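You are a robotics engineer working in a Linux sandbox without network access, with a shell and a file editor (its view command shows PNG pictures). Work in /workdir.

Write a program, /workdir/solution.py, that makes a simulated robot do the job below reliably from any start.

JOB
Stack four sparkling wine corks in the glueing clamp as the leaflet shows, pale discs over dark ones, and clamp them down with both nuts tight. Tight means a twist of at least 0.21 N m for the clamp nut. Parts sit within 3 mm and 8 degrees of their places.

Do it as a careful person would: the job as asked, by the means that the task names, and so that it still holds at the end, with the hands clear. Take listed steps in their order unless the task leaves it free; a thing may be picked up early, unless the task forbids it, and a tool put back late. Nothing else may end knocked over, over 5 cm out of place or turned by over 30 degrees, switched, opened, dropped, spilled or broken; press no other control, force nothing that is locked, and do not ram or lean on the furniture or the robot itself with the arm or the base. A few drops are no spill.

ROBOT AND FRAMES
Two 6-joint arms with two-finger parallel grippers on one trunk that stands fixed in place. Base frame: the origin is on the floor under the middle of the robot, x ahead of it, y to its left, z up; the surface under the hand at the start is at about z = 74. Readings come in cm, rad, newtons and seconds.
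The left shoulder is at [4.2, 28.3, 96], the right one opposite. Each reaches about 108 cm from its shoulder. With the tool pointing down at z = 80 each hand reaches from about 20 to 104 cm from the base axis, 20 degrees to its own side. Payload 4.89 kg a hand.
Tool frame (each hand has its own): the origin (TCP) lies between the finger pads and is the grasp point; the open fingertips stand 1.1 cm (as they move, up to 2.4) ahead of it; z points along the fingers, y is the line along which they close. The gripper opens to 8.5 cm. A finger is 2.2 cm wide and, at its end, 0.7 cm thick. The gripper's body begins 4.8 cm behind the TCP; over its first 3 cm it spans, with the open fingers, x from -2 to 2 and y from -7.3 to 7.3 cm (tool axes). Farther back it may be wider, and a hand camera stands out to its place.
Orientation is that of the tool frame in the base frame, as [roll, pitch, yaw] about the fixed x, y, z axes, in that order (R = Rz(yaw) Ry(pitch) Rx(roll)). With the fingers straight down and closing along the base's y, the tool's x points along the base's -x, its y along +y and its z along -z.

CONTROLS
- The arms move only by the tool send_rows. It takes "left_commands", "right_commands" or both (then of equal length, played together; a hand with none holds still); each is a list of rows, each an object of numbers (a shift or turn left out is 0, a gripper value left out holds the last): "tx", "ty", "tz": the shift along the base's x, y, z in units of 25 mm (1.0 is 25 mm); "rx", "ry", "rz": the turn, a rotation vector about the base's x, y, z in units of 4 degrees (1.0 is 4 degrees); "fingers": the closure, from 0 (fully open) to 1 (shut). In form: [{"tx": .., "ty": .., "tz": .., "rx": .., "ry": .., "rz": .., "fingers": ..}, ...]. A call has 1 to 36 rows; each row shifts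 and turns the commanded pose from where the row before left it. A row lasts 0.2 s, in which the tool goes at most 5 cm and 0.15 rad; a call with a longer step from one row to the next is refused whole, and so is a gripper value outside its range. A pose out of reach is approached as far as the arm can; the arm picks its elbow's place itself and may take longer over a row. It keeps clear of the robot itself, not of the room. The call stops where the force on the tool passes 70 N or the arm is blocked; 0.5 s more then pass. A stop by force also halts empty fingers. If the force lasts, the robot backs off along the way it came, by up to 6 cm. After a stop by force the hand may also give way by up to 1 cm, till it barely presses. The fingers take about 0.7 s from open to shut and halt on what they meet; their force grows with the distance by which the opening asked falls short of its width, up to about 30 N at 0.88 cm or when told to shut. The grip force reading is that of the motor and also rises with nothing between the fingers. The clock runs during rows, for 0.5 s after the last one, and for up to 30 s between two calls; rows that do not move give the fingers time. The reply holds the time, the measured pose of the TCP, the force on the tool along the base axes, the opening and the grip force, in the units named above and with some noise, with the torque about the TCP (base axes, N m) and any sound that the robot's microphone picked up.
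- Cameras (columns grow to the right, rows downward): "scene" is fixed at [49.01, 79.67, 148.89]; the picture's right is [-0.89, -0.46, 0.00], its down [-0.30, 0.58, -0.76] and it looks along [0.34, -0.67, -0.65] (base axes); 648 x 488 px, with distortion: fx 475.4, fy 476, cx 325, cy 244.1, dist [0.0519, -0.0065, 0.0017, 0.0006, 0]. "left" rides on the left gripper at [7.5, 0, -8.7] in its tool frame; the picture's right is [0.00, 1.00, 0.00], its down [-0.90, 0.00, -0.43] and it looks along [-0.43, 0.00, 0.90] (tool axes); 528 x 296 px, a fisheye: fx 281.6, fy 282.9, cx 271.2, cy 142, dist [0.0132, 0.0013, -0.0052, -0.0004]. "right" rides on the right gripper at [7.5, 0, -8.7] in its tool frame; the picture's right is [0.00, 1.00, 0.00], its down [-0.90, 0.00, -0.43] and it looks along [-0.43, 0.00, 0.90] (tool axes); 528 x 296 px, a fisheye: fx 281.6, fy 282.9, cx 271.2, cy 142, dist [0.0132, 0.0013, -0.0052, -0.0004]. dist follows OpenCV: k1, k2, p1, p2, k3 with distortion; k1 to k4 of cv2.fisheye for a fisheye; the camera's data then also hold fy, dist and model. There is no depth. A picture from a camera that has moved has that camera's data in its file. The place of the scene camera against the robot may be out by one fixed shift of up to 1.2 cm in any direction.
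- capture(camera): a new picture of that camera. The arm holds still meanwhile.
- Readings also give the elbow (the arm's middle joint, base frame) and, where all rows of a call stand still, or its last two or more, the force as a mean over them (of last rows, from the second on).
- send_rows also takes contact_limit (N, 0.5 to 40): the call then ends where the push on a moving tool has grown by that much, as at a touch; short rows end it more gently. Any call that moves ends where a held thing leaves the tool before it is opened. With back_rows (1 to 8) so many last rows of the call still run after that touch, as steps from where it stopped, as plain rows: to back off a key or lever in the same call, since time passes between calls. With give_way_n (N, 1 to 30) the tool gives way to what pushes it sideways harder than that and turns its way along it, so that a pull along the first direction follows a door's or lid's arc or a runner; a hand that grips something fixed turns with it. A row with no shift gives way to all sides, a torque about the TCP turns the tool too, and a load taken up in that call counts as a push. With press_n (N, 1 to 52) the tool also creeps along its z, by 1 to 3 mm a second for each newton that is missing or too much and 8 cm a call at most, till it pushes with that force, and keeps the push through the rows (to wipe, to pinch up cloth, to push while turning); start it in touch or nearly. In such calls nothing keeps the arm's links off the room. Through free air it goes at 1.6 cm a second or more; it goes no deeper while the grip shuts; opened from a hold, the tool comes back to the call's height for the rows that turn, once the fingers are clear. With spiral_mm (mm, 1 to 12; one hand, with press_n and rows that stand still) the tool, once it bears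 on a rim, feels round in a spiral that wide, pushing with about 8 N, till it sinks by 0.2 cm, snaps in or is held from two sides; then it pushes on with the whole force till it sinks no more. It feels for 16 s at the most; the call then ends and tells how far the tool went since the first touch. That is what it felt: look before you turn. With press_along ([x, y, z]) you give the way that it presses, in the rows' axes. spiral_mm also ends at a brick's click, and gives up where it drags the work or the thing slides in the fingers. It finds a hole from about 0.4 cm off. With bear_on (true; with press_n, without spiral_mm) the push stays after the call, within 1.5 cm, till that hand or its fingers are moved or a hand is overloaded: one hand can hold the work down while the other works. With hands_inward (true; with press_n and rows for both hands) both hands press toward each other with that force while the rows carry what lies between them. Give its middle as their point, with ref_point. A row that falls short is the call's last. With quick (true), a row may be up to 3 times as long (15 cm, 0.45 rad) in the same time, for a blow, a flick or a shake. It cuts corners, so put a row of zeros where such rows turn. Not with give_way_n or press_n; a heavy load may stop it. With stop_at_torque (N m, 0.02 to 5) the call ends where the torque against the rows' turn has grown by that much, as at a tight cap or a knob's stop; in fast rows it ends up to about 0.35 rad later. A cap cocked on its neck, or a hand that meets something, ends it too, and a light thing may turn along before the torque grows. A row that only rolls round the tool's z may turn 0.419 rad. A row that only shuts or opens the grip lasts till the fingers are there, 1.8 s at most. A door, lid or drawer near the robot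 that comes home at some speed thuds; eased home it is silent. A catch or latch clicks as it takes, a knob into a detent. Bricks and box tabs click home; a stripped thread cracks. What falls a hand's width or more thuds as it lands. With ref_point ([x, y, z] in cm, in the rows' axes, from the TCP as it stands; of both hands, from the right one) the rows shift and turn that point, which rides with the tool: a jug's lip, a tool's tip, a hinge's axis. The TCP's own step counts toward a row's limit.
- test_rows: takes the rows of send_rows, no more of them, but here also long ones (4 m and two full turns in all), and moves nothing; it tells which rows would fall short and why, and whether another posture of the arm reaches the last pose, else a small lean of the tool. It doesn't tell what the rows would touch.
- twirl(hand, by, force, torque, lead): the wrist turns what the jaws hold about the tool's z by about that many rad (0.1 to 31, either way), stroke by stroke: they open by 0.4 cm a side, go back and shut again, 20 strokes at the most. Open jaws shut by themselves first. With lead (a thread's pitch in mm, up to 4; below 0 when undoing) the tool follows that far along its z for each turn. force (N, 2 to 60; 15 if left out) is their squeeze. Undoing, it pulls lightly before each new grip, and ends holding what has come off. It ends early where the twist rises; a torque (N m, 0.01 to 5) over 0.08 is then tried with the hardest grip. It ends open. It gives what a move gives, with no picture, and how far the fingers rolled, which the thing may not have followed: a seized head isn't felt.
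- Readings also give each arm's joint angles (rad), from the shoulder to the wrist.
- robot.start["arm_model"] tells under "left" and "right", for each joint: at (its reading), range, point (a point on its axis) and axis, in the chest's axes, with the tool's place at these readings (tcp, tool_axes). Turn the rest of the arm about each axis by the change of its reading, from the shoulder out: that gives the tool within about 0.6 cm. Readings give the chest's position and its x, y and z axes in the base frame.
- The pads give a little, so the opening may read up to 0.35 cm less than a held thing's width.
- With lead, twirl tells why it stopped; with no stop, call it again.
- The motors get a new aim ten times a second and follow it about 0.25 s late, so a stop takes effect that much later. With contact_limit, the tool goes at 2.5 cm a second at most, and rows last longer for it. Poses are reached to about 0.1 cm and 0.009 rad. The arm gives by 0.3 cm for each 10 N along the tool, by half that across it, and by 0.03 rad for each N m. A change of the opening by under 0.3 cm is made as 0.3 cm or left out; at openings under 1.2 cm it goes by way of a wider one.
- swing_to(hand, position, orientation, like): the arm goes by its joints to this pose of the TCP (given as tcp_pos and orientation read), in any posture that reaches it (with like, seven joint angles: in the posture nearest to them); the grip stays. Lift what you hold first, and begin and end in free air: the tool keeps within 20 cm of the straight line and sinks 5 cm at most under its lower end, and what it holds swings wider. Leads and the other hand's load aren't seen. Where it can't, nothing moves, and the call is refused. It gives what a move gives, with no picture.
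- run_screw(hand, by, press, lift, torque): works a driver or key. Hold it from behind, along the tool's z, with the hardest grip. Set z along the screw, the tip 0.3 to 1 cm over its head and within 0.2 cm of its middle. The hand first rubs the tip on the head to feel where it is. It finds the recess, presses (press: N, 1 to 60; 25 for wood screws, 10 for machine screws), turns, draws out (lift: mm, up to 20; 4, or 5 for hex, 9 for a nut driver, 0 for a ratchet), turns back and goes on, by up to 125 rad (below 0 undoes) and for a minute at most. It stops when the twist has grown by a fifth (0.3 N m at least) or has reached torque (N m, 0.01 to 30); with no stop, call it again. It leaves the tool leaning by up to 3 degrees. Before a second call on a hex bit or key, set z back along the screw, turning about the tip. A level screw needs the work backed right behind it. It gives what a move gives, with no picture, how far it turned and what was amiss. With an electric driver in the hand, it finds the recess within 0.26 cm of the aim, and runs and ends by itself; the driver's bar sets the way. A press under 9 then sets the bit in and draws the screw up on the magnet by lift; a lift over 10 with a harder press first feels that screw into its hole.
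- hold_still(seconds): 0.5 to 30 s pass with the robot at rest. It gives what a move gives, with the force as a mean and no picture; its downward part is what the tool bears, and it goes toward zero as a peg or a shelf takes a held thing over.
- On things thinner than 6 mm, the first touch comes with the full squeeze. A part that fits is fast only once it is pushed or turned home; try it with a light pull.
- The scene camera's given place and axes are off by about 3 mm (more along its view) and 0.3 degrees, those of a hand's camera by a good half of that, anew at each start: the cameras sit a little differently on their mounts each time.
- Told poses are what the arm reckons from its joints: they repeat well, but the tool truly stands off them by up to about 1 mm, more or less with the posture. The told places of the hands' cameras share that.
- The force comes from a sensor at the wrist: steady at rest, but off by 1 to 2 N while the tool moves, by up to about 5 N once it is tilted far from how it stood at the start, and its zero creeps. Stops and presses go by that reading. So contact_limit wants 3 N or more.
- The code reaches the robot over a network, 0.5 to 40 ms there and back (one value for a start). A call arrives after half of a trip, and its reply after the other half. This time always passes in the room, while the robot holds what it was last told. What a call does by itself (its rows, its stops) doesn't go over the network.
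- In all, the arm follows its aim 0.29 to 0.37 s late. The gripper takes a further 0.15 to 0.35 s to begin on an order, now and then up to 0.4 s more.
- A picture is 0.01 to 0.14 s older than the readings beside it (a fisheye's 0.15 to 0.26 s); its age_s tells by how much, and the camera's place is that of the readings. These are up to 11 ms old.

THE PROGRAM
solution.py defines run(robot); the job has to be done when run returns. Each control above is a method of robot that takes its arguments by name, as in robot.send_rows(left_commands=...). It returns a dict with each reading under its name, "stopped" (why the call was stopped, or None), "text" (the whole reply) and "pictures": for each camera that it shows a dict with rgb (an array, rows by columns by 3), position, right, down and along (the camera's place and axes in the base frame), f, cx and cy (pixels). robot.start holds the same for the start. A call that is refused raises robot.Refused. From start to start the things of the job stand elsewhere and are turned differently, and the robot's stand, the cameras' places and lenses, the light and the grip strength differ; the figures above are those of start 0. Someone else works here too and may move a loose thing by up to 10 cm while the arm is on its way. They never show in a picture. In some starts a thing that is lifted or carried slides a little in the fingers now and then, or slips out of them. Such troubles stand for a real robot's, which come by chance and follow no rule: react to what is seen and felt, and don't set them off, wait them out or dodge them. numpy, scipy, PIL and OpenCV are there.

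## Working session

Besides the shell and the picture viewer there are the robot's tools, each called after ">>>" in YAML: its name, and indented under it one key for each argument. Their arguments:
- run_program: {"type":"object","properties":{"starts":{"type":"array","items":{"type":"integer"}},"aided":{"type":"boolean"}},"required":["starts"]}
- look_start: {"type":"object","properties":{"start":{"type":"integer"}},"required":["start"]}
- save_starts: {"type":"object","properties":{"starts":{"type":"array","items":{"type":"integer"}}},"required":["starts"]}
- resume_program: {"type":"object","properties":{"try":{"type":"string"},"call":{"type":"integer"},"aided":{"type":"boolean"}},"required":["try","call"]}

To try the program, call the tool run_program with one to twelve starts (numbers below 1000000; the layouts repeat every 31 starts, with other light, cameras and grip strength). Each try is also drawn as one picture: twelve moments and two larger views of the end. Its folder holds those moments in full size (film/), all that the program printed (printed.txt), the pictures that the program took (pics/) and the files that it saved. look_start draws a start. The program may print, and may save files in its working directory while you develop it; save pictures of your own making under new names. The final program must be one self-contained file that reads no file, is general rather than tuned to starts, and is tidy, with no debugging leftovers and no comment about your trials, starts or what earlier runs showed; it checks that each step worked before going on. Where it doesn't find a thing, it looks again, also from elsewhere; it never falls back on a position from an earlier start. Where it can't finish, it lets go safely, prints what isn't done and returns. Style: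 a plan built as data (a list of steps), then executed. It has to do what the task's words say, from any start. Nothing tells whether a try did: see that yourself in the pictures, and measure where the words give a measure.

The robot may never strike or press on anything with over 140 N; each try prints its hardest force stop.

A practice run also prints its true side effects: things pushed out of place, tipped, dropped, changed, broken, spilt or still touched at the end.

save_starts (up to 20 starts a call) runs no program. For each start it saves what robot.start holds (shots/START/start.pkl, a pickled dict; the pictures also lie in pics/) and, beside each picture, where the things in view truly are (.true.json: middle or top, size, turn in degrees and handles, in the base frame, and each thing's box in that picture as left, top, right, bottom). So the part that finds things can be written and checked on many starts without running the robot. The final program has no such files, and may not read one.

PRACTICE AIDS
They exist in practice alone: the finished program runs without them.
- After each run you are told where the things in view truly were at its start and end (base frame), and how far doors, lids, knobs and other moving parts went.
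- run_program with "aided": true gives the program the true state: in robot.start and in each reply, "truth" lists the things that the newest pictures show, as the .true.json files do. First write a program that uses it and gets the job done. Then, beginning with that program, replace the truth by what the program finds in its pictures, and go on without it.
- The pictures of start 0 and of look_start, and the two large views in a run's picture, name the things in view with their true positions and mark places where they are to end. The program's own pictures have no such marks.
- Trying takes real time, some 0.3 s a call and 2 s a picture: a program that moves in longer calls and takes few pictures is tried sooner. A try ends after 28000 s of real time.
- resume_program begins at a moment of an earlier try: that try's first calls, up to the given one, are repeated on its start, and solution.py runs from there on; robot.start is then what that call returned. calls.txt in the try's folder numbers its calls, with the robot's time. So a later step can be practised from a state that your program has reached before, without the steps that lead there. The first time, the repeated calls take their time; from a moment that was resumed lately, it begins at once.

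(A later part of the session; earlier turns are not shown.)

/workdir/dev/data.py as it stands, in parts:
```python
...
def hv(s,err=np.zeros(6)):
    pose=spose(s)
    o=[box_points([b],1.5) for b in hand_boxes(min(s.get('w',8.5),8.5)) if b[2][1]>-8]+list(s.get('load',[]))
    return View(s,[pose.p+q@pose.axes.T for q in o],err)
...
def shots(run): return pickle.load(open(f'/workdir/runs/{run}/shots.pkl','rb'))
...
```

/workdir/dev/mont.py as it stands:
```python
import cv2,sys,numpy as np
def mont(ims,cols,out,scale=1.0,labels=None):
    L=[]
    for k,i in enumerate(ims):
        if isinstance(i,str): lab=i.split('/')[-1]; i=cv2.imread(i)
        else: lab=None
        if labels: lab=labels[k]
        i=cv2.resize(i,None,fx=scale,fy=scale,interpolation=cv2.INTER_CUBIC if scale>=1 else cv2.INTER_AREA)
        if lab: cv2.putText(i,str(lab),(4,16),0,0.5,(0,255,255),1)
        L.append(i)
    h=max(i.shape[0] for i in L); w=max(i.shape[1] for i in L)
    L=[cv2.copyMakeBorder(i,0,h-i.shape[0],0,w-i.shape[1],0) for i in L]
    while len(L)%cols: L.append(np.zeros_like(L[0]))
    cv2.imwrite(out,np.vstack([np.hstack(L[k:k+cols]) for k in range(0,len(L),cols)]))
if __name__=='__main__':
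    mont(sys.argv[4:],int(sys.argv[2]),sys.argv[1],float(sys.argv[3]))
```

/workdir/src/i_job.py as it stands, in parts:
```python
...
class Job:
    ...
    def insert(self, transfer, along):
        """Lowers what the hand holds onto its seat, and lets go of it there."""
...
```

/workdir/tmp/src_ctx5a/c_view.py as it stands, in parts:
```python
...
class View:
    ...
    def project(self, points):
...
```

```bash
cd /workdir && cat src/h_plan.py; cat dev/fault.py dev/sum.py dev/data.py dev/wrap.py
```

```text
# ---------------------------------------------------------------- planning grasps

LEANS = (0, 10, -10, 20, -20, 27, -27, 34, -34, 41, -41, 47)
RIGHTING_LEANS = (-56, -45, -30, -15, 0, 15, 30, 45)
ALL_YAWS = tuple(range(0, 360, 10))
LOOK_RISE = 6.0
STUD_WIDTH = 0.8
STUD_RISE = 7.5
NUT_RISE = 2.5
RELAY_COST = 100.0

# Rolls and heights from which a camera looks at one part, to learn how it sits on its mount.
CALIBRATION_LOOKS = ((-120, 8.0), (0, 8.0), (120, 8.0), (60, 15.0))


@dataclass(eq=False)
class Site:
    """A thing where it is to be taken or left: from how high, at which yaws, and what is no obstacle then."""
    thing: object
    rise: float
    yaws: tuple
    without: tuple
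    floor: float = -np.inf

    def pose(self, yaw, lean):
        """The grasp here with the yaw that is nearest to this one."""
        if self.yaws is not ALL_YAWS:
            yaw += min((wrap(suited - yaw) for suited in self.yaws), key=abs)
        return grasp(self.thing, yaw, lean, self.floor)


def table_site(thing):
    yaws = (thing.yaw, thing.yaw + 180) if thing.kind == "bar" or thing.tilt % 180 else ALL_YAWS
    floor = TABLE + SLAB_SIZE["disc tray"][2] if thing.foot == PEDESTAL_TOP else thing.foot
    return Site(thing, LOOK_RISE, yaws, (thing,), floor)


def clamp_site(base, kind, along):
    """The fingers close across the base, so that they pass between the pins."""
    thing = seated(base, kind, along)
    mouth = STUD_TOP if kind in ("bar", "nut") else PIN_TOP
    return Site(thing, mouth + MOUTH_GAP - thing.foot, ALL_YAWS if kind == "nut" else (base.yaw, base.yaw + 180), (along,))


def stud_pinch(base, along, yaw, lean):
    """Low enough not to tip the base, and high enough for the stud's end to clear the palm."""
    return pinch(at_height(base.point(along), STUD_TOP - 5.2), STUD_TOP - 6.6, STUD_WIDTH, yaw, lean)


def nut_pinch(base, along, yaw):
    return pinch(at_height(base.point(along), STUD_TOP), SEAT["nut"] + 0.25, 2 * RADIUS, yaw, 0.0)


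def gauge_pinch(base, along, height, yaw, lean):
    """The lower corners of the fingertips come down to this height, on either side of this place."""
    middle = at_height(base.point(along) + 0.7 * np.sign(lean) * heading(yaw), height + 1.1 * heading(abs(lean))[1])
    return pinch(middle, height, 2 * RADIUS, yaw, lean)


def slide_cost(change):
    return math.hypot(*change[:2]) + 0.15 * abs(change[2])


@dataclass(eq=False)
class StudHold:
    hand: Hand
    along: float
    pose: Pose


@dataclass(eq=False)
class Transfer:
    hand: Hand
    source: Site
    pick: Pose
    target: Site
    place: Pose
    cost: float


class Planner:
    """Finds hands and poses for the bench as it is now. After setbacks it varies its choices."""

    def __init__(self, bench, hands, setbacks=0, margin=MARGINS[0]):
        self.bench, self.hands = bench, hands
        self.relief = lru_cache(None)(lambda *without: Relief(bench, without, margin))
        self.grasps = lru_cache(None)(self.find_grasps)
        self.whim = partial(np.random.default_rng(setbacks).uniform, 0.0, 8.0 * setbacks)

    def clear(self, hand, pose, rise, width, relief):
        """Whether the open hand can come down to this pose from so high."""
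        shape = hand_points(width + GRIP_PLAY)
        return all(hand.arm.room(pose.shifted(z=z), relief, shape) >= 0 for z in (rise, 0.0))

    def find_grasps(self, hand, site, lean):
        poses = (hand.arm.unwound(site.pose(yaw, lean)) for yaw in site.yaws)
        width = grip_width(site.thing)
        return [pose for pose in poses if self.clear(hand, pose, site.rise, width, self.relief(*site.without))]

    def strains(self, hand, site, lean):
        """The grasps at this site, each with a cost for being near the arm's limits."""
        return [(pose, 5.0 * max(1.5 - hand.arm.slack(pose.shifted(z=site.rise)), 0.0)
                 + max(abs(hand.arm.roll(pose)) - 120, 0) / 8 + self.whim()) for pose in self.grasps(hand, site, lean)]

    def direct(self, source, target, leans=LEANS):
        """The best way to take the thing straight to the target. It stays level, as the lean is kept."""
        found = []
        for lean, hand in itertools.product(leans, self.hands):
            if found and abs(lean) > min(transfer.cost for transfer in found):
                break
            places, cost = self.strains(hand, target, lean), abs(lean) + self.whim()
            found += [Transfer(hand, source, pick, target, place, cost + first + second + abs(pick.yaw - place.yaw) / 30)
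                      for pick, first in (self.strains(hand, source, lean) if places else ()) for place, second in places]
        return min(found, key=lambda transfer: transfer.cost, default=None)

    def free_sites(self, thing, goal, keep_off=()):
        """Sites for the thing with room all round, those on the way to the goal first."""
        relief = Relief(self.bench, (thing,))
        for slab in keep_off:
            relief.add_slab(slab)
        if "disc" in thing.kind and not thing.tilt:
            for xy in sorted(self.bench.pedestals(), key=lambda xy: distance(xy, goal)):
                if all(distance(xy, part.xy) > 3.5 for part in self.bench.parts):
                    yield table_site(Part(thing.kind, at_height(xy, PEDESTAL_TOP)))
        taken = grown(relief.heights, 5.0 if thing.tilt else 2.5) > TABLE
        grid = GRID[::10, ::10][~taken[::10, ::10]]
        for xy in sorted(grid, key=lambda xy: distance(xy, thing.xy) / 2 + distance(xy, goal)):
            spots = ([replace(thing, xy=xy, yaw=thing.yaw + turn) for turn in range(0, 180, 30)]
                     if thing.kind == "bar" else [replace(thing, p=at_height(xy, TABLE))])
            for spot in spots:
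                body = spot.body()[:, :2]
                if not taken[cells(body)].any() and (np.abs(body - self.bench.rim.mean(0)) < np.ptp(self.bench.rim, 0) / 2 - 3).all():
                    yield table_site(spot)

    def relay(self, source, goal, onward, keep_off=()):
        """A transfer to a free site from which it can go on; onward tells the cost of that."""
        best = None
        leans = [lean for lean in LEANS if any(self.grasps(hand, source, lean) for hand in self.hands)]
        for site in itertools.islice(self.free_sites(source.thing, goal, keep_off), 120):
            site = replace(site, without=source.without)
            second = onward(site)
            first = second is not None and self.direct(source, site, leans)
            if first:
                first.cost += second + 25.0 * ("disc" in site.thing.kind and site.thing.foot == TABLE)
                best = min(best or first, first, key=lambda transfer: transfer.cost)
                if first.cost < 25.0:
                    break
        if best is None:
            raise Trouble(f"the {source.thing.kind} is out of reach")
        return best

    def next_transfer(self, things, targets):
        """The next transfer for the first target, with the things shared out among all targets."""
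        sources = [table_site(thing) for thing in things]
        offers = [[self.direct(source, target) for source in sources] for target in targets]
        costs = [[(offer.cost if offer else RELAY_COST) + distance(source.thing.xy, target.thing.xy) ** 2 / 500
                  for offer, source in zip(row, sources)] for row, target in zip(offers, targets)]
        chosen = dict(zip(*optimize.linear_sum_assignment(costs))).get(0, np.argmin(costs[0]))

        def onward(site):
            transfer = self.direct(site, targets[0])
            return transfer and transfer.cost

        return offers[0][chosen] or self.relay(sources[chosen], targets[0].thing.xy, onward)

    def landing(self, hand, thing, lean, yaw):
        """A free site where the hand can leave the thing with this lean, and its pose there, near this yaw."""
        goal = hand.arm.shoulder[:2] * [0.0, 0.4] + [80.0, 0.0]
        for site in itertools.islice(self.free_sites(thing, goal), 80):
            site = site if thing.kind == "bar" else replace(site, yaws=ALL_YAWS)
            places = [(pose, cost + abs(pose.yaw - yaw) / 30) for pose, cost in self.strains(hand, site, lean)]
            if places:
                return site, min(places, key=lambda place: place[1])[0]
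        return None

    def righting(self, part):
        """A transfer to a free site, on which the lean changes so that the part comes upright, or nearly."""
        source, options = table_site(part), []
        for hand, lean in itertools.product(self.hands, RIGHTING_LEANS):
            for pick, strain in self.strains(hand, source, lean):
                tilt = math.copysign(part.tilt, heading(pick.yaw - part.yaw)[0])
                for turn in (tilt,) if part.kind == "pad" else (tilt, tilt - math.copysign(180, tilt)):
                    for end in RIGHTING_LEANS:
                        cost = strain + abs(lean + turn - end) + (abs(lean) + abs(end)) / 4
                        options.append((cost, hand, pick, end))
        for _, hand, pick, end in sorted(options, key=lambda option: option[0])[:40]:
            landing = self.landing(hand, part, end, pick.yaw)
            if landing:
                return Transfer(hand, source, pick, *landing, 0.0)
        raise Trouble(f"the fallen {part.kind} is out of reach")

    def gauge(self, along, height):
        """A hand and a pose in which its fingers can feel across the clamp at this place."""
        for lean, hand, turn in itertools.product(LEANS, self.hands, (0, 180)):
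            pose = gauge_pinch(self.bench.base, along, height, self.bench.base.yaw + turn, lean)
            if self.clear(hand, pose, STUD_TOP + MOUTH_GAP - height, GAUGE_OPENING - GRIP_PLAY, self.relief(along)):
                return hand, pose
        raise Trouble("the clamp is out of reach")

    def nut_pose(self, base, along):
        """The hand that best reaches this stud from straight above, and its pose there."""
        poses = {hand: nut_pinch(base, along, hand.arm.facing(base.point(along))) for hand in self.hands}
        hand = max(self.hands, key=lambda hand: hand.arm.slack(poses[hand]))
        return hand, poses[hand]

    def nut_slack(self, base):
        return min(hand.arm.slack(pose.shifted(z=NUT_RISE)) for hand, pose in (self.nut_pose(base, s) for s in STUDS))

    def stud_holds(self, way, cleared):
        """The hands, each with a stud, a yaw and a lean, that can slide the base along this way.

        One hand will do where the base trails behind its stud, if the fingers close along the pull.
        """
        def holds(hand, along):
            for lean, turn in itertools.product((0, 12, 22, 30, 37, 43), (0, 20, -20, 40, -40, 65, -65, 90, -90)):
                yaw = hand.arm.facing(way[0].point(along)) + turn
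                poses = [stud_pinch(base, along, yaw + base.yaw - way[0].yaw, lean) for base in (way[0], way[-1])]
                if all(self.clear(hand, pose, STUD_RISE, STUD_WIDTH, relief)
                       for pose, relief in zip(poses, reliefs[along])):
                    yield StudHold(hand, along, poses[0])

        after = copy.copy(self.bench)
        after.slabs = {**after.slabs, "base": way[-1]}
        reliefs = {along: [Relief(bench, (along, *cleared)) for bench in (self.bench, after)] for along in STUDS}
        pairs = [pair for studs in (STUDS, STUDS[::-1])
                 for pair in itertools.product(*(itertools.islice(holds(*both), 8) for both in zip(self.hands, studs)))]
        for one, other in sorted(pairs, key=lambda pair: pair[0].pose.lean + pair[1].pose.lean):
            relief = Relief(self.bench, (other.along, *cleared)).add_arm(one.hand.arm, one.pose)
            if self.clear(other.hand, other.pose, STUD_RISE, STUD_WIDTH, relief):
                return [one, other]
        for hand, along in itertools.product(self.hands, STUDS):
            trail = way[-1].point(-along) - way[0].point(-along)
            ahead, aside = way[len(way) // 2].local(way[len(way) // 2].xy + trail)
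            pull = bearing(way[-1].point(along) - way[0].point(along))
            for hold in holds(hand, along) if ahead * along > 0 and abs(aside) < 0.8 else ():
                if abs(wrap(hold.pose.yaw + 90 - pull, 180)) < 25:
                    return [hold]
        return None

    def base_ways(self):
        """Ways of the base that bring both studs within reach, short ones first, each with what lies in it."""
        base = self.bench.base
        movable = [thing for thing in (*self.bench.parts, *self.bench.loose("bar")) if thing.foot == TABLE]
        barred = (grown(Relief(self.bench, (base, *movable)).heights, 1.0) > TABLE) & (base.outside(GRID) > 0.4)
        changes = [(*shift, turn) for shift in square(18.0, 1.0).reshape(-1, 2) for turn in range(-24, 25, 4)]
        for change in sorted(changes, key=slide_cost):
            way = base.way_to(base.moved(np.array(change)), 8)
            if self.nut_slack(way[-1]) < 1.5 or way[-1].body()[:, 0].min() < self.bench.rim[0, 0] + 2.0:
                continue
            if not any(barred[cells(slab.body())].any() for slab in way):
                gaps = {thing: [slab.outside(thing.body()[:, :2]).min() for slab in way] for thing in movable}
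                blocking = [thing for thing in movable if min(gaps[thing][1:]) < min(1.5, gaps[thing][0] - 0.05)]
                yield slide_cost(change) + sum(12.0 if thing.kind == "bar" else 5.0 for thing in blocking), way, blocking

    def base_move(self):
        """The best way for the base, what has to be cleared from it, and how the hands hold the studs."""
        for _, way, blocking in sorted(itertools.islice(self.base_ways(), 300), key=lambda option: option[0]):
            holds = self.stud_holds(way, blocking)
            if holds:
                return way, blocking, holds
        raise Trouble("there is no room to bring the clamp within reach")

    def calibration(self, hand):
        """Poses round a part of cork, which does not glint, and the parts that they show."""
        def near(part):
            return [other for other in corks if distance(other.xy, part.xy) < 9.0]

        corks = [part for part in self.bench.parts if part.kind not in ("pad", "nut")]
        shape = hand_points(2 * RADIUS + GRIP_PLAY)
        for part in sorted(corks, key=lambda part: distance(part.xy, hand.arm.shoulder) - 4 * len(near(part))):
            poses = [Pose(at_height(part.xy, part.top + rise), hand.arm.facing(part.p) + roll)
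                     for roll, rise in CALIBRATION_LOOKS]
            if all(hand.arm.room(pose, self.relief(), shape, True) >= 0.5 for pose in poses):
                return poses, near(part)
        raise Trouble(f"the {hand.side} hand has nothing to look at")

    def close_looks(self, part):
        """The nearer hand, and poses from which it sees the part from several sides."""
        hand = min(self.hands, key=lambda hand: distance(part.xy, hand.arm.shoulder))
        options = sorted(itertools.product((16, 19, 23, 28), (0, 15, 30, 42), (0, 25, -25, 50, -50)),
                         key=lambda option: 3 * option[0] + option[1] / 2 + abs(option[2]) / 2)
        poses = []
        for roll in (-100, 0, 100):
            tried = (aimed(part.middle, gap, hand.arm.facing(part.p) + roll + turn, lean) for gap, lean, turn in options)
            poses += itertools.islice((pose for pose in tried if pose.p[2] > part.top + 3.0 and hand.arm.room(
                pose, self.relief(), hand_points(FULL_OPENING), True) >= 1.0), 1)
        return hand, poses

    def slab_look(self, hand, slab):
        """A pose from which the hand sees the whole slab, as nearly from its side as may be."""
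        middle, shape = at_height(slab.xy, slab.top), hand.shape(None if hand.held else FULL_OPENING)
        options = itertools.product((25, 29, 34, 40), (0, 12, 25, 38), (0, 20, -20, 40, -40), (90, -90))
        for gap, lean, turn, side in sorted(options, key=lambda o: 2 * o[0] + o[1] / 2 + abs(o[2]) / 2):
            pose = hand.arm.unwound(aimed(middle, gap, slab.yaw + side + turn, lean))
            if abs(hand.arm.roll(pose)) < 125 and hand.arm.room(pose, self.relief(), shape, True) >= 0.3:
                return pose
        raise Trouble(f"the {hand.side} hand cannot get a look at the {slab.kind}")


# dev only: lets a carried part fall now and then, to exercise the recovery
def _faults(job,robot):
    rng=np.random.default_rng(int(robot.start['left_tcp_pos'][0]*100))
    todo={k:int(rng.integers(0,4 if k!='nut' else 2)) for k in rng.choice(['body','dark disc','pale disc','pad','pad','body','nut'],3,replace=False)}
    seen={}; take=Job.take; SPY.log('NOTE faults',todo)
    def take_(s,t):
        take(s,t); k=t.source.thing.kind; h=t.hand; seen[k]=seen.get(k,-1)+1
        if todo.get(k)!=seen[k]: return
        p=h.pose; rel=Relief(s.bench); sh=np.concatenate([h.shape(),h.shape(6.0)])
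        if rng.random()<.25:
            g=t.place.shifted(rng.normal(0,.5,2)+s.bench.base.point(rng.choice([0,0,2.8,-5.6]))-s.bench.base.xy,t.target.rise); s.go(h,g); rows=[dict(STILL) for _ in range(5)]
        else:
            for n in range(200):
                d=unit(s.bench.base.xy-p.p[:2])*rng.uniform(0,12)+rng.normal(0,2,2)
                g=replace(p.shifted(d,rng.uniform(0,1)),lean=float(np.clip(p.lean+rng.choice([-1,1])*rng.uniform(0 if 'disc' in k or n>100 else 40,70),-56,45)))
                if 68<g.p[0] and (n>100 or 'disc' in k or abs(g.lean-p.lean)>38) and all(h.arm.room(q,rel,sh)>.5 for q in p.way_to(g,2.0)): break
            rows=h.rows(p.way_to(g,2.0))+[dict(STILL) for _ in range(5)]
        rows[-5]['fingers']=.3; h.held,h.load=None,[]; h.send(rows); note('DROP',k,h.pose.p)
        raise Trouble('the part slipped out of the fingers')
    Job.take=take_
_run0=_run
def _run(robot): _faults(None,robot); _run0(robot)
import sys,re
def summ(run,only=None):
    out=[]; cur=''
    for l in open(f'/workdir/runs/{run}/log.txt'):
        l=l.rstrip()
        if l.startswith('STEP'):
            out.append(cur); w=l[5:].replace('put a ','').replace(' into cage ','').replace(' call ','@').replace(' disc',''); cur=w+': '
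        elif l.startswith('NOTE slab') and float(l.split()[4])>=.45: pass
        elif l.startswith('NOTE slab'):
            m=re.match(r'NOTE slab (\w+) (\d) ([\d.]+) (\[.*?\]) ([-\d.]+) (\[.*\])',l); cur+=f"{m[1][:3]}{m[2]}({m[3]},{m[5]}) "
        elif l.startswith('NOTE part'):
            m=re.match(r'NOTE part (\D+) ([\d.]+) ([\d.]+) ([\d.]+) \[(.*)\]',l); d=sum(float(x)**2 for x in m[5].split())**.5
            cur+=f"P({m[2]},{m[3]},{m[4]},d{d:.2f}) "
        elif l.startswith('NOTE'): cur+=l[5:].replace('  ',' ')+' '
        elif l.startswith('TROUBLE'): cur+='**'+l[8:]+'** '
        elif 'feel<install' in l or ('STOP' in l and 'twirl' not in l and 'touch' not in l):
            m=re.search(r'\[([\d.-]+), ([\d.-]+), ([\d.-]+)\] y\S+ l(\S+) F\[(.*?)\]',l)
            cur+=f"<{l.split()[2]}{float(m[4]):.0f} {'' if 'feel<install' in l else l.split()[3][:14]+' '}{m[3]}{'S' if 'STOP' in l else ''}> "
        elif 'rolled' in l:
            cur+=f"T({re.search(r'by=([-0-9.]+)',l)[1][:4]},{l.split('rolled ')[1][:5]},{'TQ' if 'twist' in l else 'STOP' if 'STOP' in l else '-'}) "
    out.append(cur)
    return [o for o in out if o and (not only or re.search(only,o))]
if __name__=='__main__':
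    only=sys.argv[1] if sys.argv[1]!='-' else None
    for r in sys.argv[2:]: print('==',r); print('\n'.join(summ(r,only)))
import sys; sys.path.insert(0,'/workdir/dev'); sys.path.insert(0,'/workdir')
from solution import *
from mont import mont
import pickle,glob,json,time
np.set_printoptions(precision=2,suppress=True,linewidth=180)
KIND={'cork body':'body','dark cork disc':'dark disc','pale cork disc':'pale disc','press pad':'pad','clamp nut':'nut'}
def spose(s):
    if 'R' in s:
        R=s['R']; yaw=bearing(R[:,1])-90
        return Pose(s['tcp'],yaw,math.degrees(math.atan2(R[:2,2]@heading(yaw),-R[2,2])))
    yaw=bearing(s['along']); return Pose(s['position']+np.r_[7.5*heading(yaw),-8.75],yaw)
def hv(s,err=np.zeros(6)):
    pose=spose(s)
    o=[box_points([b],1.5) for b in hand_boxes(min(s.get('w',8.5),8.5)) if b[2][1]>-8]+list(s.get('load',[]))
    return View(s,[pose.p+q@pose.axes.T for q in o],err)
def tparts(truth): return [Part(KIND[t['name']],np.array([*t['centre'][:2],t['foot_top_z'][0]])) for t in truth if t['name'] in KIND and t['tilt']<3]
def shots(run): return pickle.load(open(f'/workdir/runs/{run}/shots.pkl','rb'))
def draw(v,things,scale=2):
    im=cv2.resize(np.clip(v.rgb,0,255).astype('u1')[...,::-1],None,fx=scale,fy=scale,interpolation=cv2.INTER_CUBIC)
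    for t in things:
        for q in v.project(t.edges(v.origin)[0]):
            if abs(q).max()<3000: cv2.circle(im,tuple(int(a) for a in (q+.5)*scale),1,(0,0,255),-1)
    return im
def state(run,call):
    St=pickle.load(open(f'/workdir/runs/{run}/states.pkl','rb')); s=St[max(k for k in St if k<=call)]
    b=Bench(); b.slabs={t['kind']:Slab(**t) for t in s['slabs']}; b.parts=[Part(t['kind'],t['p'],t.get('tilt',0.),t.get('yaw',0.)) for t in s['parts']]
    for k in('stacks','bar_on','nuts_on','rim','fixed'): setattr(b,k,s[k])
    return b
def hvb(s,b):
    pose=spose(s)
    o=[box_points([x],1.5) for x in hand_boxes(min(s.get('w',8.5),8.5)) if x[2][1]>-8]+list(s.get('load',[]))
    return View(s,[pose.p+q@pose.axes.T for q in o]+[t.body() for t in b.mounted()],s['err'])
def masked(v,things,scale=2):
    im=draw(v,things,scale); m=cv2.resize(v.clear,None,fx=scale,fy=scale)<.5; im[m]=im[m]//2+np.array([0,0,60],'u1'); return im


_run=run; STATES={}
def note(*a): SPY.log('NOTE',*[round(float(x),2) if isinstance(x,(float,np.floating)) else x for x in a])
def _hook(robot):
    global SPY
    SPY=Spy(robot); init=Job.__init__; perf=perform
    def __init__(s,r): init(s,r); SPY.hands={h.side:h for h in s.hands}; SPY.job=s
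    Job.__init__=__init__
    def perform_(job,step,troubles):
        SPY.log('STEP',step.words,'call',SPY.n)
        b=job.bench; thing=lambda t:dict(vars(t))
        STATES[SPY.n]=dict(step=step.words,slabs=[thing(t) for t in b.slabs.values()],parts=[thing(t) for t in b.parts],stacks=copy.deepcopy(b.stacks),bar_on=b.bar_on,nuts_on=list(b.nuts_on),rim=b.rim,fixed=b.fixed,err=[h.mount_error for h in job.hands])
        return perf(job,step,troubles)
    globals()['perform']=perform_
    ti=Trouble.__init__
    def tinit(s,*a): Exception.__init__(s,*a); SPY.log('TROUBLE',*a)
    Trouble.__init__=tinit
    return SPY
def run(robot):
    spy=_hook(robot)
    try: _run(spy)
    finally: spy.save(); _pickle.dump(STATES,open('states.pkl','wb')); print('calls',spy.n,'clock',spy.last['clock'],'shots',len(spy.shots))
```

```bash
cd /workdir && python3 dev/sum.py 'TROUBLE|\*\*|DROP|faults' 024_start17 024_start18 | cut -c1-2600
```

```text
== 024_start17
faults {np.str_('pad'): 2, np.str_('body'): 0} 
body1@34: P(0.68,1.0,0.93,d0.16) DROP body [77.14 36.77 84.77] **the part slipped out of the fingers** inspect body [76.16 34.36] -> body [76.22 34.39 74.4 ] 0 1.2 0.71 survey [] gauge 8.4 79.1 2.51 gauge 8.4 76.4 2.51 P(0.71,1.0,0.87,d0.02) short 0.08 
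pad3@239: P(0.69,1.0,0.56,d0.21) DROP pad [92.88 -2.01 84.54] **the part slipped out of the fingers** inspect pad [94.03 -1.53] -> pad [94.2 -1.66 74. ] 0 -30.2 0.4 survey [] gauge -2.8 80.9 2.51 gauge -2.8 80.2 2.51 P(0.35,1.0,0.39,d0.56) **the pad is not where it was** inspect pad [94.07 -1.44] -> pad [94.16 -1.69 74. ] 0 -11.16 0.39 inspect pad [ 78.88 -26.82] -> pad [ 77.66 -26.82 75. ] 22 248.12 0.29 survey [] gauge -2.8 80.9 2.51 gauge -2.8 80.2 2.51 gauge -8.4 80.8 2.51 gauge -5.6 80.8 2.51 gauge -2.8 80.8 2.51 gauge 0.0 80.8 2.51 gauge 2.8 80.8 2.51 gauge 5.6 80.8 2.51 gauge 8.4 80.8 2.51 gauge -8.4 80.2 2.51 gauge -2.8 80.2 2.51 P(0.34,1.0,0.31,d0.50) **the pad is not where it was** inspect pad [94.02 -1.49] -> pad [94.15 -1.7 74. ] 0 -1.57 0.39 survey [] gauge -2.8 80.9 2.51 gauge -2.8 80.2 2.51 P(0.33,1.0,0.39,d0.09) **the pad is not where it was** inspect pad [94.09 -1.5 ] -> pad [94.2 -1.66 74. ] 0 -1.6 0.39 survey [] gauge -2.8 80.9 2.51 gauge -2.8 80.2 2.51 P(0.32,1.0,0.43,d0.86) **the pad is not where it was** inspect pad [94.05 -1.54] -> pad [94.19 -1.61 74. ] 0 -0.02 0.4 survey [] gauge -2.8 80.9 2.48 gauge -2.8 80.2 2.48 gauge -8.4 80.8 2.51 gauge -5.6 80.8 2.51 gauge -2.8 80.8 2.48 gauge 0.0 80.8 2.48 gauge 2.8 80.8 2.48 gauge 5.6 80.8 2.48 gauge 8.4 80.8 2.48 gauge -8.4 80.2 2.57 gauge -2.8 80.2 2.48 P(0.32,1.0,0.38,d0.44) **the pad is not where it was** inspect pad [94.05 -1.65] -> pad [94.17 -1.69 74. ] 0 7.67 0.4 survey [] gauge -2.8 80.9 2.51 gauge -2.8 80.2 2.48 P(0.29,1.0,0.31,d0.65) **the pad is not where it was** inspect pad [ 78.68 -26.71] -> pad [ 77.6 -26.77 75. ] 22 258.38 0.31 inspect pad [94.03 -1.57] -> pad [94.26 -1.65 74. ] 0 -16.09 0.4 survey [] gauge -2.8 80.9 2.48 gauge -2.8 80.2 2.48 P(0.32,1.0,0.35,d0.04) **the pad is not where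 it was** 
== 024_start18
faults {np.str_('pad'): 2, np.str_('nut'): 1, np.str_('pale disc'): 1} 
body3@57: P(0.13,0.0,0.13,d1.10) **the body is not where it was** inspect body [78.48 45.28] -> body [78.63 45.28 74.4 ] 0 6.98 0.78 survey [] gauge -2.8 79.1 2.51 gauge -2.8 76.4 2.51 P(0.77,1.0,0.9,d0.03) <l-0 feel<insert<in 82.02S> short 2.89 <l0 work_in<insert 79.13S> spiral 0.0 [-0. -0.1] 
pale2@177: P(0.9,1.0,0.77,d0.02) DROP pale disc [88.34 11.67 84.27] **the part slipped out of the fingers** inspect pale disc [94.24 8.19] -> pale disc [94.37 8.16 74. ] 0 3.75 0.84 survey [] gauge 2.8 80.3 2.48 gauge 2.8 79.6 2.48 P(0.89,1.0,0.74,d0.12) <l-0 feel<insert<in 81.92S> short 0.7 
pad3@281: P(0.67,1.0,0.54,d0.07) DROP pad [80.97 3.14 86.06] **the part slipped out of the fingers** inspect pad [ 74.79 -20.59] -> pad [ 73.7 -19.19 75. ] 22 263.92 0.29 survey ['pad'] survey ['pad'] gauge -2.8 80.9 2.51 gauge -2.8 80.2 2.51 P(0.69,1.0,0.56,d0.17) <r10 feel<insert<in 84.24S> short 0.55 spiral -0.21 [0.16 0. ] 
pad4@361: **no loose pad is to be seen** inspect pad [ 75.47 -13.37] -> pad [ 74.27 -13.11 75. ] 22 125.13 0.31 survey ['pad'] survey ['pad'] gauge -8.4 80.9 2.51 gauge -8.4 80.2 3.05 
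lay the bar on the pads@419: bas2(0.1,56.23) **the base is not where it was** survey [] gauge 0.0 83.9 2.48 gauge 0.0 82.6 2.48 bas2(0.2,56.26) **the base is not where it was** survey [] gauge 0.0 83.9 2.51 gauge 0.0 82.6 2.51 gauge -8.4 80.8 2.57 gauge -5.6 80.8 2.57 gauge -2.8 80.8 2.57 gauge 0.0 80.8 2.51 gauge 2.8 80.8 2.57 gauge 5.6 80.8 2.57 gauge 8.4 80.8 2.57 short 0.07 
set a nut on stud 2@587: P(0.84,1.0,0.78,d0.11) DROP nut [88.33 28.58 83.25] **the part slipped out of the fingers** inspect nut [95.59 31.79] -> nut [95.86 31.73 74. ] 0 -18.82 0.83 survey [] gauge -12.8 85.92 2.51 gauge -12.8 84.42 2.51 P(0.82,1.0,0.72,d0.13) <l0 feel<insert<in 87.52S> short 0.57 <l-0 work_in<insert 86.96S> spiral 0.01 [-0.24 0.06] 
```

```bash
cd /workdir && ls runs/024_start17 runs/024_start17/film runs/ | head -80; python3 dev/sum.py 'TROUBLE|\*\*|DROP|faults' 024_start29 024_start23 024_start8 024_start20 | cut -c1-1500
```

```text
runs/:
003_start0
004_start0
005_start0
006_start0
006_start1
006_start10
006_start11
006_start2
006_start3
006_start4
006_start5
006_start6
006_start7
006_start8
006_start9
007_start0
008_start0
009_start0
010_start0
011_start0
012_start0
013_start0
014_start0
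015_start1
015_start2
015_start3
015_start4
015_start5
015_start6
015_start7
015_start8
016_start3
016_start6
016_start7
017_start12
017_start14
017_start16
017_start19
017_start21
017_start23
017_start24
017_start26
017_start27
017_start28
017_start29
017_start30
018_start0
018_start1
019_start0
020_start13
020_start14
020_start15
020_start16
020_start19
020_start2
020_start23
020_start26
020_start27
020_start29
020_start7
020_start8
021_start16
022_start17
022_start18
022_start20
022_start22
022_start25
022_start3
023_start17
023_start18
023_start20
023_start25
023_start4
023_start5
024_start17
024_start18
024_start20
024_start23
024_start29
== 024_start29
faults {np.str_('nut'): 1, np.str_('body'): 2, np.str_('pad'): 2} 
body3@98: P(0.8,1.0,0.84,d0.03) DROP body [77.43 43.15 84.36] **the part slipped out of the fingers** inspect body [74.22 42.68] -> body [74.23 42.62 74.4 ] 90 100.73 0.63 survey [] gauge -2.8 79.1 2.52 gauge -2.8 76.4 2.52 P(0.63,1.0,0.74,d0.09) <l-0 feel<insert<in 84.45S> short 5.32 <l0 work_in<insert 79.17S> spiral 0.04 [0.18 0.1 ] 
pad3@289: P(0.78,1.0,0.66,d0.13) DROP pad [84.08 9.05 83.43] **the part slipped out of the fingers** inspect pad [89.65 7.77] -> pad [89.61 7.78 74. ] 0 -7.9 0.63 survey [] gauge -2.8 80.9 2.52 gauge -2.8 80.2 2.52 P(0.68,1.0,0.54,d0.14) short 0.11 
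lay the bar on the pads@357: bas2(0.15,168.69) **the base is not where it was** <l10 feel<set_down< 77.26S> survey [] gauge 0.0 83.9 2.52 gauge 0.0 82.6 2.52 short 0.2 
set a nut on stud 2@428: P(0.89,1.0,0.86,d0.06) DROP nut [94.32 36.81 83.16] **the part slipped out of the fingers** inspect nut [104.31 37.14] -> nut [104.15 37.27 74. ] 0 -19.97 0.4 survey [] gauge -12.8 85.92 2.52 gauge -12.8 84.42 2.52 P(0.69,1.0,0.38,d0.35) <l20 feel<insert<in 87.41S> short 0.23 
== 024_start23
faults {np.str_('nut'): 0, np.str_('pad'): 0, np.str_('dark disc'): 0} 
dark1@115: P(0.81,1.0,0.74,d0.13) DROP dark disc [78.71 -8.15 83.82] **the part slipped out of the fingers** inspect dark disc [ 84.13 -10.21] -> dark disc [ 84.1 -10.26 74. ] 0 -0.94 0.83 survey [] gauge 8.4 79.7 2.52 gauge 8.4 79.0 2.52 **the dark disc is out of reach** P(0.78,1.0,0.71,d0.09) <l10 feel<insert<in 83.59S> short 2.81 <l10 work_in<insert 81.53S> spiral 0.2 [0.18 0.03] 
pad1@245: P(0.57,1.0,0.56,d0.43) DROP pad [105.23 -19.15 84.08] **the part slipped out of the fingers** inspect pad [104.59 -18.32] -> pad [105.17 -18.57 74. ] 118 -3.58 0.58 survey [] gauge 8.4 80.9 2.52 gauge 8.4 80.2 2.52 P(0.58,1.0,0.53,d0.35) <l41 feel<insert<in 84.12S> short 0.45 spiral -0.22 [-0.06 0.21] 
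pad4@327: inspect pad [ 92. -17.] -> pad [ 92.25 -17.06 74. ] 0 -18.08 0.31 **the pad has rolled away** inspect pad [ 91.4 -16.91] -> pad [ 91.7 -16.96 74. ] 118 329.26 0.37 survey [] gauge -8.4 80.9 2.52 gauge -8.4 80.2 2.52 inspect pad [ 92. -12.] -> pad [ 90.22 -10.82 74. ] 0 -0.92 0.52 P(0.59,1.0,0.53,d0.12) short 0.07 
set a nut on stud 1@425: P(0.84,1.0,0.71,d0.17) DROP nut [87.48 50.45 83.58] **the part slipped out of the fingers** inspect nut [88.41 52.42] -> nut [88.4 52.44 74. ] 22 51.5 0.74 survey [] gauge 12.8 85.92 2.52 gauge 12.8 84.42 2.52 P(0.87,1.0,0.82,d0.13) <l-0 feel<insert<in 86.98S> short 0.06 
== 024_start8
faults {np.str_('body'): 2, np.str_('pad'): 2, np.str_('pale disc'): 3} 
body3@58: P(0.76,1.0,0.97,d0.20) DROP body [82.48 10.97 86.36] **the part slipped out of the fingers** inspect body [84.87 11.7 ] -> body [84.5 11.78 74. ] 90 0.68 0.33 survey ['body'] survey ['body'] gauge -2.8 79.1 2.53 gauge -2.8 76.4 2.53 P(0.8,1.0,0.96,d0.05) <l-0 feel<insert<in 86.23S> short 7.1 <l0 work_in<insert 84.78S> spiral 5.65 [-0.51 0.27] **the body does not go in** inspect body [77.67 42.23] -> body [77.69 42.29 74.4 ] 0 -0.02 0.79 survey ['body'] survey ['body'] gauge -2.8 79.1 2.48 gauge -2.8 76.4 2.53 gauge -8.4 80.8 2.53 gauge -5.6 80.8 2.48 gauge -2.8 80.8 2.53 gauge 0.0 80.8 4.48 **a part has fallen onto the clamp** <l-0 feel<set_down< 77.68S> inspect body [97.79 27.66] -> body [97.85 27.69 74. ] 90 135.56 0.77 survey [] gauge -2.8 79.1 2.53 gauge -2.8 76.4 2.53 inspect body [94.5 23. ] -> body [94.61 23.16 74. ] 0 0.26 0.84 P(0.83,1.0,0.92,d0.04) <l-10 feel<insert<in 84.72S> short 5.44 <l-9 work_in<insert 79.42S> spiral 0.14 [0.16 0.08] 
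pale4@375: P(0.91,1.0,0.79,d0.06) DROP pale disc [ 73.91 -14.88 83.64] **the part slipped out of the fingers** inspect pale disc [ 74.13 -18.04] -> pale disc [ 74.06 -17.96 75. ] 0 0.55 0.88 survey [] gauge -8.4 80.3 2.48 gauge -8.4 79.6 2.48 P(0.89,1.0,0.77,d0.01) <r0 feel<insert<in 81.98S> short 0.75 
pad3@459: P(0.82,1.0,0.95,d0.13) DROP pad [ 72.15 -35.43 83.72] **the part slipped out of the fingers** inspect pad [ 70.99 -36.78] -> pad [ 71.58 -37.31 74. ] 0 10.99 0.39 survey [] gauge -2.8 80.9 2.53 gauge -2.8 80.2 2.53 P(0.39,0.71,0.42,d0.11) **the pad is not where it was** inspect pad [ 72.68 -37.08] -> pad [ 71.57 -37.67 74. ] 118 80.4 0.36 survey [] gauge -2.8 80.9 2.53 gauge -2.8 80.2 2.53 gauge -8.4 80.8 2.53 gauge -5.6 80.8 2.53 gauge -2.8 80.8 2.53 gauge 0.0 80.8 2.53 gauge 2.8 80.8 2.53 gauge 5.6 80.8 2.53 gauge 8.4 80.8 2.53 gauge -8.4 80.2 2.53 gauge -2.8 80.2 2.48 P(0.71,1.0,0.53,d0.15) short 0.13 
== 024_start20
faults {np.str_('pad'): 0, np.str_('body'): 2, np.str_('nut'): 0} 
body3@57: P(0.78,1.0,0.94,d0.39) DROP body [82.45 38.49 84.42] **the part slipped out of the fingers** inspect body [94.4 40.06] -> body [94.51 40.16 74. ] 90 104.09 0.78 survey [] gauge -2.8 79.1 2.52 gauge -2.8 76.4 2.52 P(0.76,1.0,0.94,d0.03) short 0.1 
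pad1@227: P(0.78,1.0,0.62,d0.24) DROP pad [82.96 19.1 85.89] **the part slipped out of the fingers** inspect pad [74.92 18.3 ] -> pad [75.  18.26 74. ] 0 0.84 0.7 survey [] gauge 8.4 80.9 2.52 gauge 8.4 80.2 2.52 P(0.77,1.0,0.62,d0.09) short 0.12 
set a nut on stud 1@336: P(0.86,1.0,0.78,d0.18) DROP nut [88.18 38.94 83.06] **the part slipped out of the fingers** inspect nut [94.63 42.31] -> nut [94.99 42.4 74. ] 0 -32.14 0.78 survey [] gauge 12.8 85.92 2.52 gauge 12.8 84.42 2.52 P(0.86,1.0,0.73,d0.17) <l-0 feel<insert<in 87.54S> short 0.59 <l0 work_in<insert 87.09S> spiral 0.14 [0.22 0.05] 
```

```bash
cd /workdir && cat dev/spy.py | head -70; ls runs/024_start17; grep -n "capture\|NOTE inspect" runs/024_start17/log.txt | sed -n 1,5p; python3 - <<'E'
import sys; sys.path.insert(0,'dev')
from data import *
S=shots('024_start17'); print(len(S)); print(S[0].keys())
for i,s in enumerate(S):
    if np.linalg.norm(s['tcp'][:2]-[94,-1.6])<14: print(i,s.get('call'),s.get('where'),s['tcp'])
E
```

```text
import pickle as _pickle, sys as _sys, time as _time
np.set_printoptions(precision=2,suppress=True,linewidth=200)
class Spy:
    """dev only: logs every call and keeps the pictures."""
    def __init__(s,robot):
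        s.r=robot; s.start=robot.start; s.Refused=robot.Refused; s.last=robot.start; s.shots=[]; s.n=0
        s.f=open('log.txt','w'); s.truth=robot.start.get('truth'); s.hands={}
    def log(s,*a): print(*a,file=s.f,flush=True)
    def save(s): _pickle.dump(s.shots,open('shots.pkl','wb'))
    def who(s):
        f=_sys._getframe(2); names=[]
        while f and len(names)<4:
            n=f.f_code.co_name
            if n not in('call','send','<listcomp>','<genexpr>','<lambda>','run','_run','execute','<module>'): names.append(n)
            if n in('run','_run'): break
            f=f.f_back
        return '<'.join(names)
    def __getattr__(s,name):
        def call(**k):
            s.n+=1; who=s.who()
            try: r=getattr(s.r,name)(**k)
            except s.Refused as e: s.log(f'  #{s.n} {name} REFUSED {e}'); raise
            if r.get('truth'): s.truth=r['truth']
            if name=='capture':
                c=k['camera']; p=dict(r['pictures'][c]); p.update(name=who,cam=c,truth=r.get('truth'),n=s.n)
                if c!='scene':
                    p.update(tcp=np.array(s.last[c+'_tcp_pos']),R=Rotation.from_euler('xyz',s.last[c+'_orientation']).as_matrix(),w=s.last[c+'_grip_width'])
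                    if c in s.hands: p.update(load=list(s.hands[c].load),err=np.array(s.hands[c].mount_error))
                s.shots.append(p); s.log(f'  #{s.n} shot {len(s.shots)-1} {c} {who}')
            else:
                s.last=r
                for h in('left','right'):
                    if h+'_commands' in k or k.get('hand')==h:
                        R=Rotation.from_euler('xyz',r[h+'_orientation']).as_matrix(); yaw=wrap(bearing(R[:,1])-90)
                        lean=bearing([-R[2,2],R[:2,2]@heading(yaw)])
                        x=' '.join(f'{a}={b}' for a,b in k.items() if 'commands' not in a and a!='hand')
                        s.log(f"  #{s.n} t{r['clock']} {h[0]} {who} {len(k.get(h+'_commands',[]))}r {x} {r[h+'_tcp_pos']} y{yaw:.1f} l{lean:.1f} F{r[h+'_contact_force']} w{r[h+'_grip_width']}"+(f" STOP {r['stopped'][:60]}" if r['stopped'] else '')+(f" rolled {r.get('fingers rolled')}" if name=='twirl' else ''))
            return r
        return call
calls.txt
film
film.png
log.txt
pics
printed.txt
shots.pkl
solution.py
states.pkl
82:NOTE inspect body [76.16 34.36] -> body [76.22 34.39 74.4 ] 0 1.2 0.71
360:NOTE inspect pad [94.03 -1.53] -> pad [94.2  -1.66 74.  ] 0 -30.2 0.4
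417:NOTE inspect pad [94.07 -1.44] -> pad [94.16 -1.69 74.  ] 0 -11.16 0.39
424:NOTE inspect pad [ 78.88 -26.82] -> pad [ 77.66 -26.82  75.  ] 22 248.12 0.29
564:NOTE inspect pad [94.02 -1.49] -> pad [94.15 -1.7  74.  ] 0 -1.57 0.39
189
dict_keys(['position', 'right', 'down', 'along', 'f', 'cx', 'cy', 'fy', 'dist', 'model', 'age_s', 'rgb', 'name', 'cam', 'truth', 'n', 'tcp', 'R', 'w', 'load', 'err'])
15 None None [84.75  3.73 88.82]
27 None None [84.59  3.66 88.71]
33 None None [88.03  6.31 86.33]
35 None None [87.89  1.05 86.5 ]
37 None None [87.69 -4.38 86.57]
41 None None [88.02  6.92 84.45]
42 None None [81.83  3.8  87.8 ]
44 None None [87.86  0.52 84.44]
46 None None [87.96 -4.93 84.25]
50 None None [88.21  6.39 84.23]
52 None None [88.06  0.47 84.39]
54 None None [87.93 -4.92 84.25]
58 None None [88.24  6.28 85.9 ]
59 None None [96.42 -1.66 83.59]
67 None None [83.84  5.17 86.23]
68 None None [89.98 -5.19 85.3 ]
69 None None [91.88 -6.46 85.27]
70 None None [84.76  3.59 88.84]
71 None None [87.86  0.85 89.24]
72 None None [87.85  0.76 89.14]
73 None None [81.92  3.65 87.75]
74 None None [93.68 -1.67 83.58]
82 None None [83.89  5.2  86.28]
83 None None [90.09 -5.05 85.28]
84 None None [91.94 -6.36 85.32]
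88 None None [84.74  3.65 88.84]
89 None None [87.83  0.78 89.21]
90 None None [87.79  0.79 89.23]
91 None None [81.88  3.74 87.79]
92 None None [87.68 -4.86 88.95]
93 None None [87.98 -1.82 89.23]
94 None None [88.07  0.73 89.2 ]
95 None None [88.12  3.17 89.13]
96 None None [88.21  6.28 89.11]
97 None None [88.29  9.06 88.97]
99 None None [87.9  -4.67 89.08]
100 None None [87.99  0.78 89.24]
101 None None [93.58 -1.71 83.53]
109 None None [83.84  5.24 86.29]
110 None None [89.98 -5.12 85.27]
111 None None [91.88 -6.53 85.31]
112 None None [84.64  3.63 88.83]
113 None None [87.93  0.84 89.28]
114 None None [87.88  0.95 89.2 ]
115 None None [81.89  3.73 87.77]
116 None None [93.64 -1.8  83.54]
124 None None [83.94  5.16 86.33]
125 None None [90.12 -5.13 85.18]
126 None None [91.87 -6.49 85.27]
127 None None [84.67  3.66 88.81]
128 None None [87.88  0.83 89.18]
129 None None [87.87  0.81 89.19]
130 None None [81.97  3.74 87.77]
131 None None [93.63 -1.64 83.58]
139 None None [83.85  5.2  86.31]
140 None None [90.01 -5.16 85.27]
141 None None [91.91 -6.48 85.29]
142 None None [84.69  3.61 88.87]
143 None None [87.88  0.8  89.26]
144 None None [87.76  0.84 89.23]
145 None None [81.82  3.79 87.82]
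146 None None [87.67 -4.95 89.  ]
147 None None [88.11 -1.81 89.15]
148 None None [88.21  0.81 89.23]
149 None None [88.27  3.19 89.09]
150 None None [88.43  6.01 89.18]
151 None None [88.46  9.05 89.06]
153 None None [88.08 -4.62 89.16]
154 None None [88.16  0.87 89.23]
155 None None [93.65 -1.63 83.53]
163 None None [83.87  5.04 86.27]
164 None None [90.04 -5.23 85.3 ]
165 None None [91.84 -6.65 85.27]
166 None None [84.74  3.65 88.74]
167 None None [87.89  0.78 89.34]
168 None None [87.87  0.84 89.2 ]
169 None None [81.9   3.71 87.78]
170 None None [93.62 -1.63 83.57]
181 None None [83.75  5.11 86.29]
182 None None [90.03 -5.17 85.29]
183 None None [91.9  -6.59 85.23]
184 None None [84.71  3.69 88.81]
185 None None [87.99  0.79 89.22]
186 None None [87.85  0.88 89.19]
187 None None [81.84  3.69 87.87]
188 None None [93.74 -1.73 83.66]
```

```bash
cd /workdir && cat dev/mont.py; python3 - <<'E'
import sys; sys.path.insert(0,'dev')
from data import *
S=shots('024_start17')
ims=[]
for i in (59,67,68,69,74,101):
    s=S[i]; v=hv(s,s['err'])
    t=[x for x in s['truth'] if x['name']=='press pad' and np.linalg.norm(np.array(x['centre'][:2])-[94,-1.6])<5]
    print(i,t)
    c=v.project(np.array([94,-1.6,75.2])); im=np.clip(v.rgb,0,255).astype('u1')[...,::-1]
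    im=cv2.getRectSubPix(im,(120,120),tuple(map(float,c))); ims.append(cv2.resize(im,None,fx=4,fy=4,interpolation=cv2.INTER_CUBIC))
cv2.imwrite('tmp/m.png',np.vstack([np.hstack(ims[:3]),np.hstack(ims[3:])]))
E
```

```text
import cv2,sys,numpy as np
def mont(ims,cols,out,scale=1.0,labels=None):
    L=[]
    for k,i in enumerate(ims):
        if isinstance(i,str): lab=i.split('/')[-1]; i=cv2.imread(i)
        else: lab=None
        if labels: lab=labels[k]
        i=cv2.resize(i,None,fx=scale,fy=scale,interpolation=cv2.INTER_CUBIC if scale>=1 else cv2.INTER_AREA)
        if lab: cv2.putText(i,str(lab),(4,16),0,0.5,(0,255,255),1)
        L.append(i)
    h=max(i.shape[0] for i in L); w=max(i.shape[1] for i in L)
    L=[cv2.copyMakeBorder(i,0,h-i.shape[0],0,w-i.shape[1],0) for i in L]
    while len(L)%cols: L.append(np.zeros_like(L[0]))
    cv2.imwrite(out,np.vstack([np.hstack(L[k:k+cols]) for k in range(0,len(L),cols)]))
if __name__=='__main__':
    mont(sys.argv[4:],int(sys.argv[2]),sys.argv[1],float(sys.argv[3]))
59 [{'name': 'press pad', 'centre': [97.2, -1.3, 75.2], 'size': [3.0, 3.0, 2.4], 'yaw': 144.0, 'tilt': 0, 'foot_top_z': [74.0, 76.4]}]
67 [{'name': 'press pad', 'centre': [93.7, -1.5, 75.2], 'size': [3.0, 3.0, 2.4], 'yaw': 76.0, 'tilt': 118, 'foot_top_z': [72.8, 77.6]}]
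68 [{'name': 'press pad', 'centre': [93.7, -1.5, 75.2], 'size': [3.0, 3.0, 2.4], 'yaw': 76.0, 'tilt': 118, 'foot_top_z': [72.8, 77.6]}]
69 [{'name': 'press pad', 'centre': [93.7, -1.5, 75.2], 'size': [3.0, 3.0, 2.4], 'yaw': 76.0, 'tilt': 118, 'foot_top_z': [72.8, 77.6]}]
74 [{'name': 'press pad', 'centre': [93.7, -1.5, 75.2], 'size': [3.0, 3.0, 2.4], 'yaw': 76.0, 'tilt': 118, 'foot_top_z': [72.8, 77.6]}]
101 [{'name': 'press pad', 'centre': [93.7, -1.5, 75.2], 'size': [3.0, 3.0, 2.4], 'yaw': 76.0, 'tilt': 118, 'foot_top_z': [72.8, 77.6]}]
```

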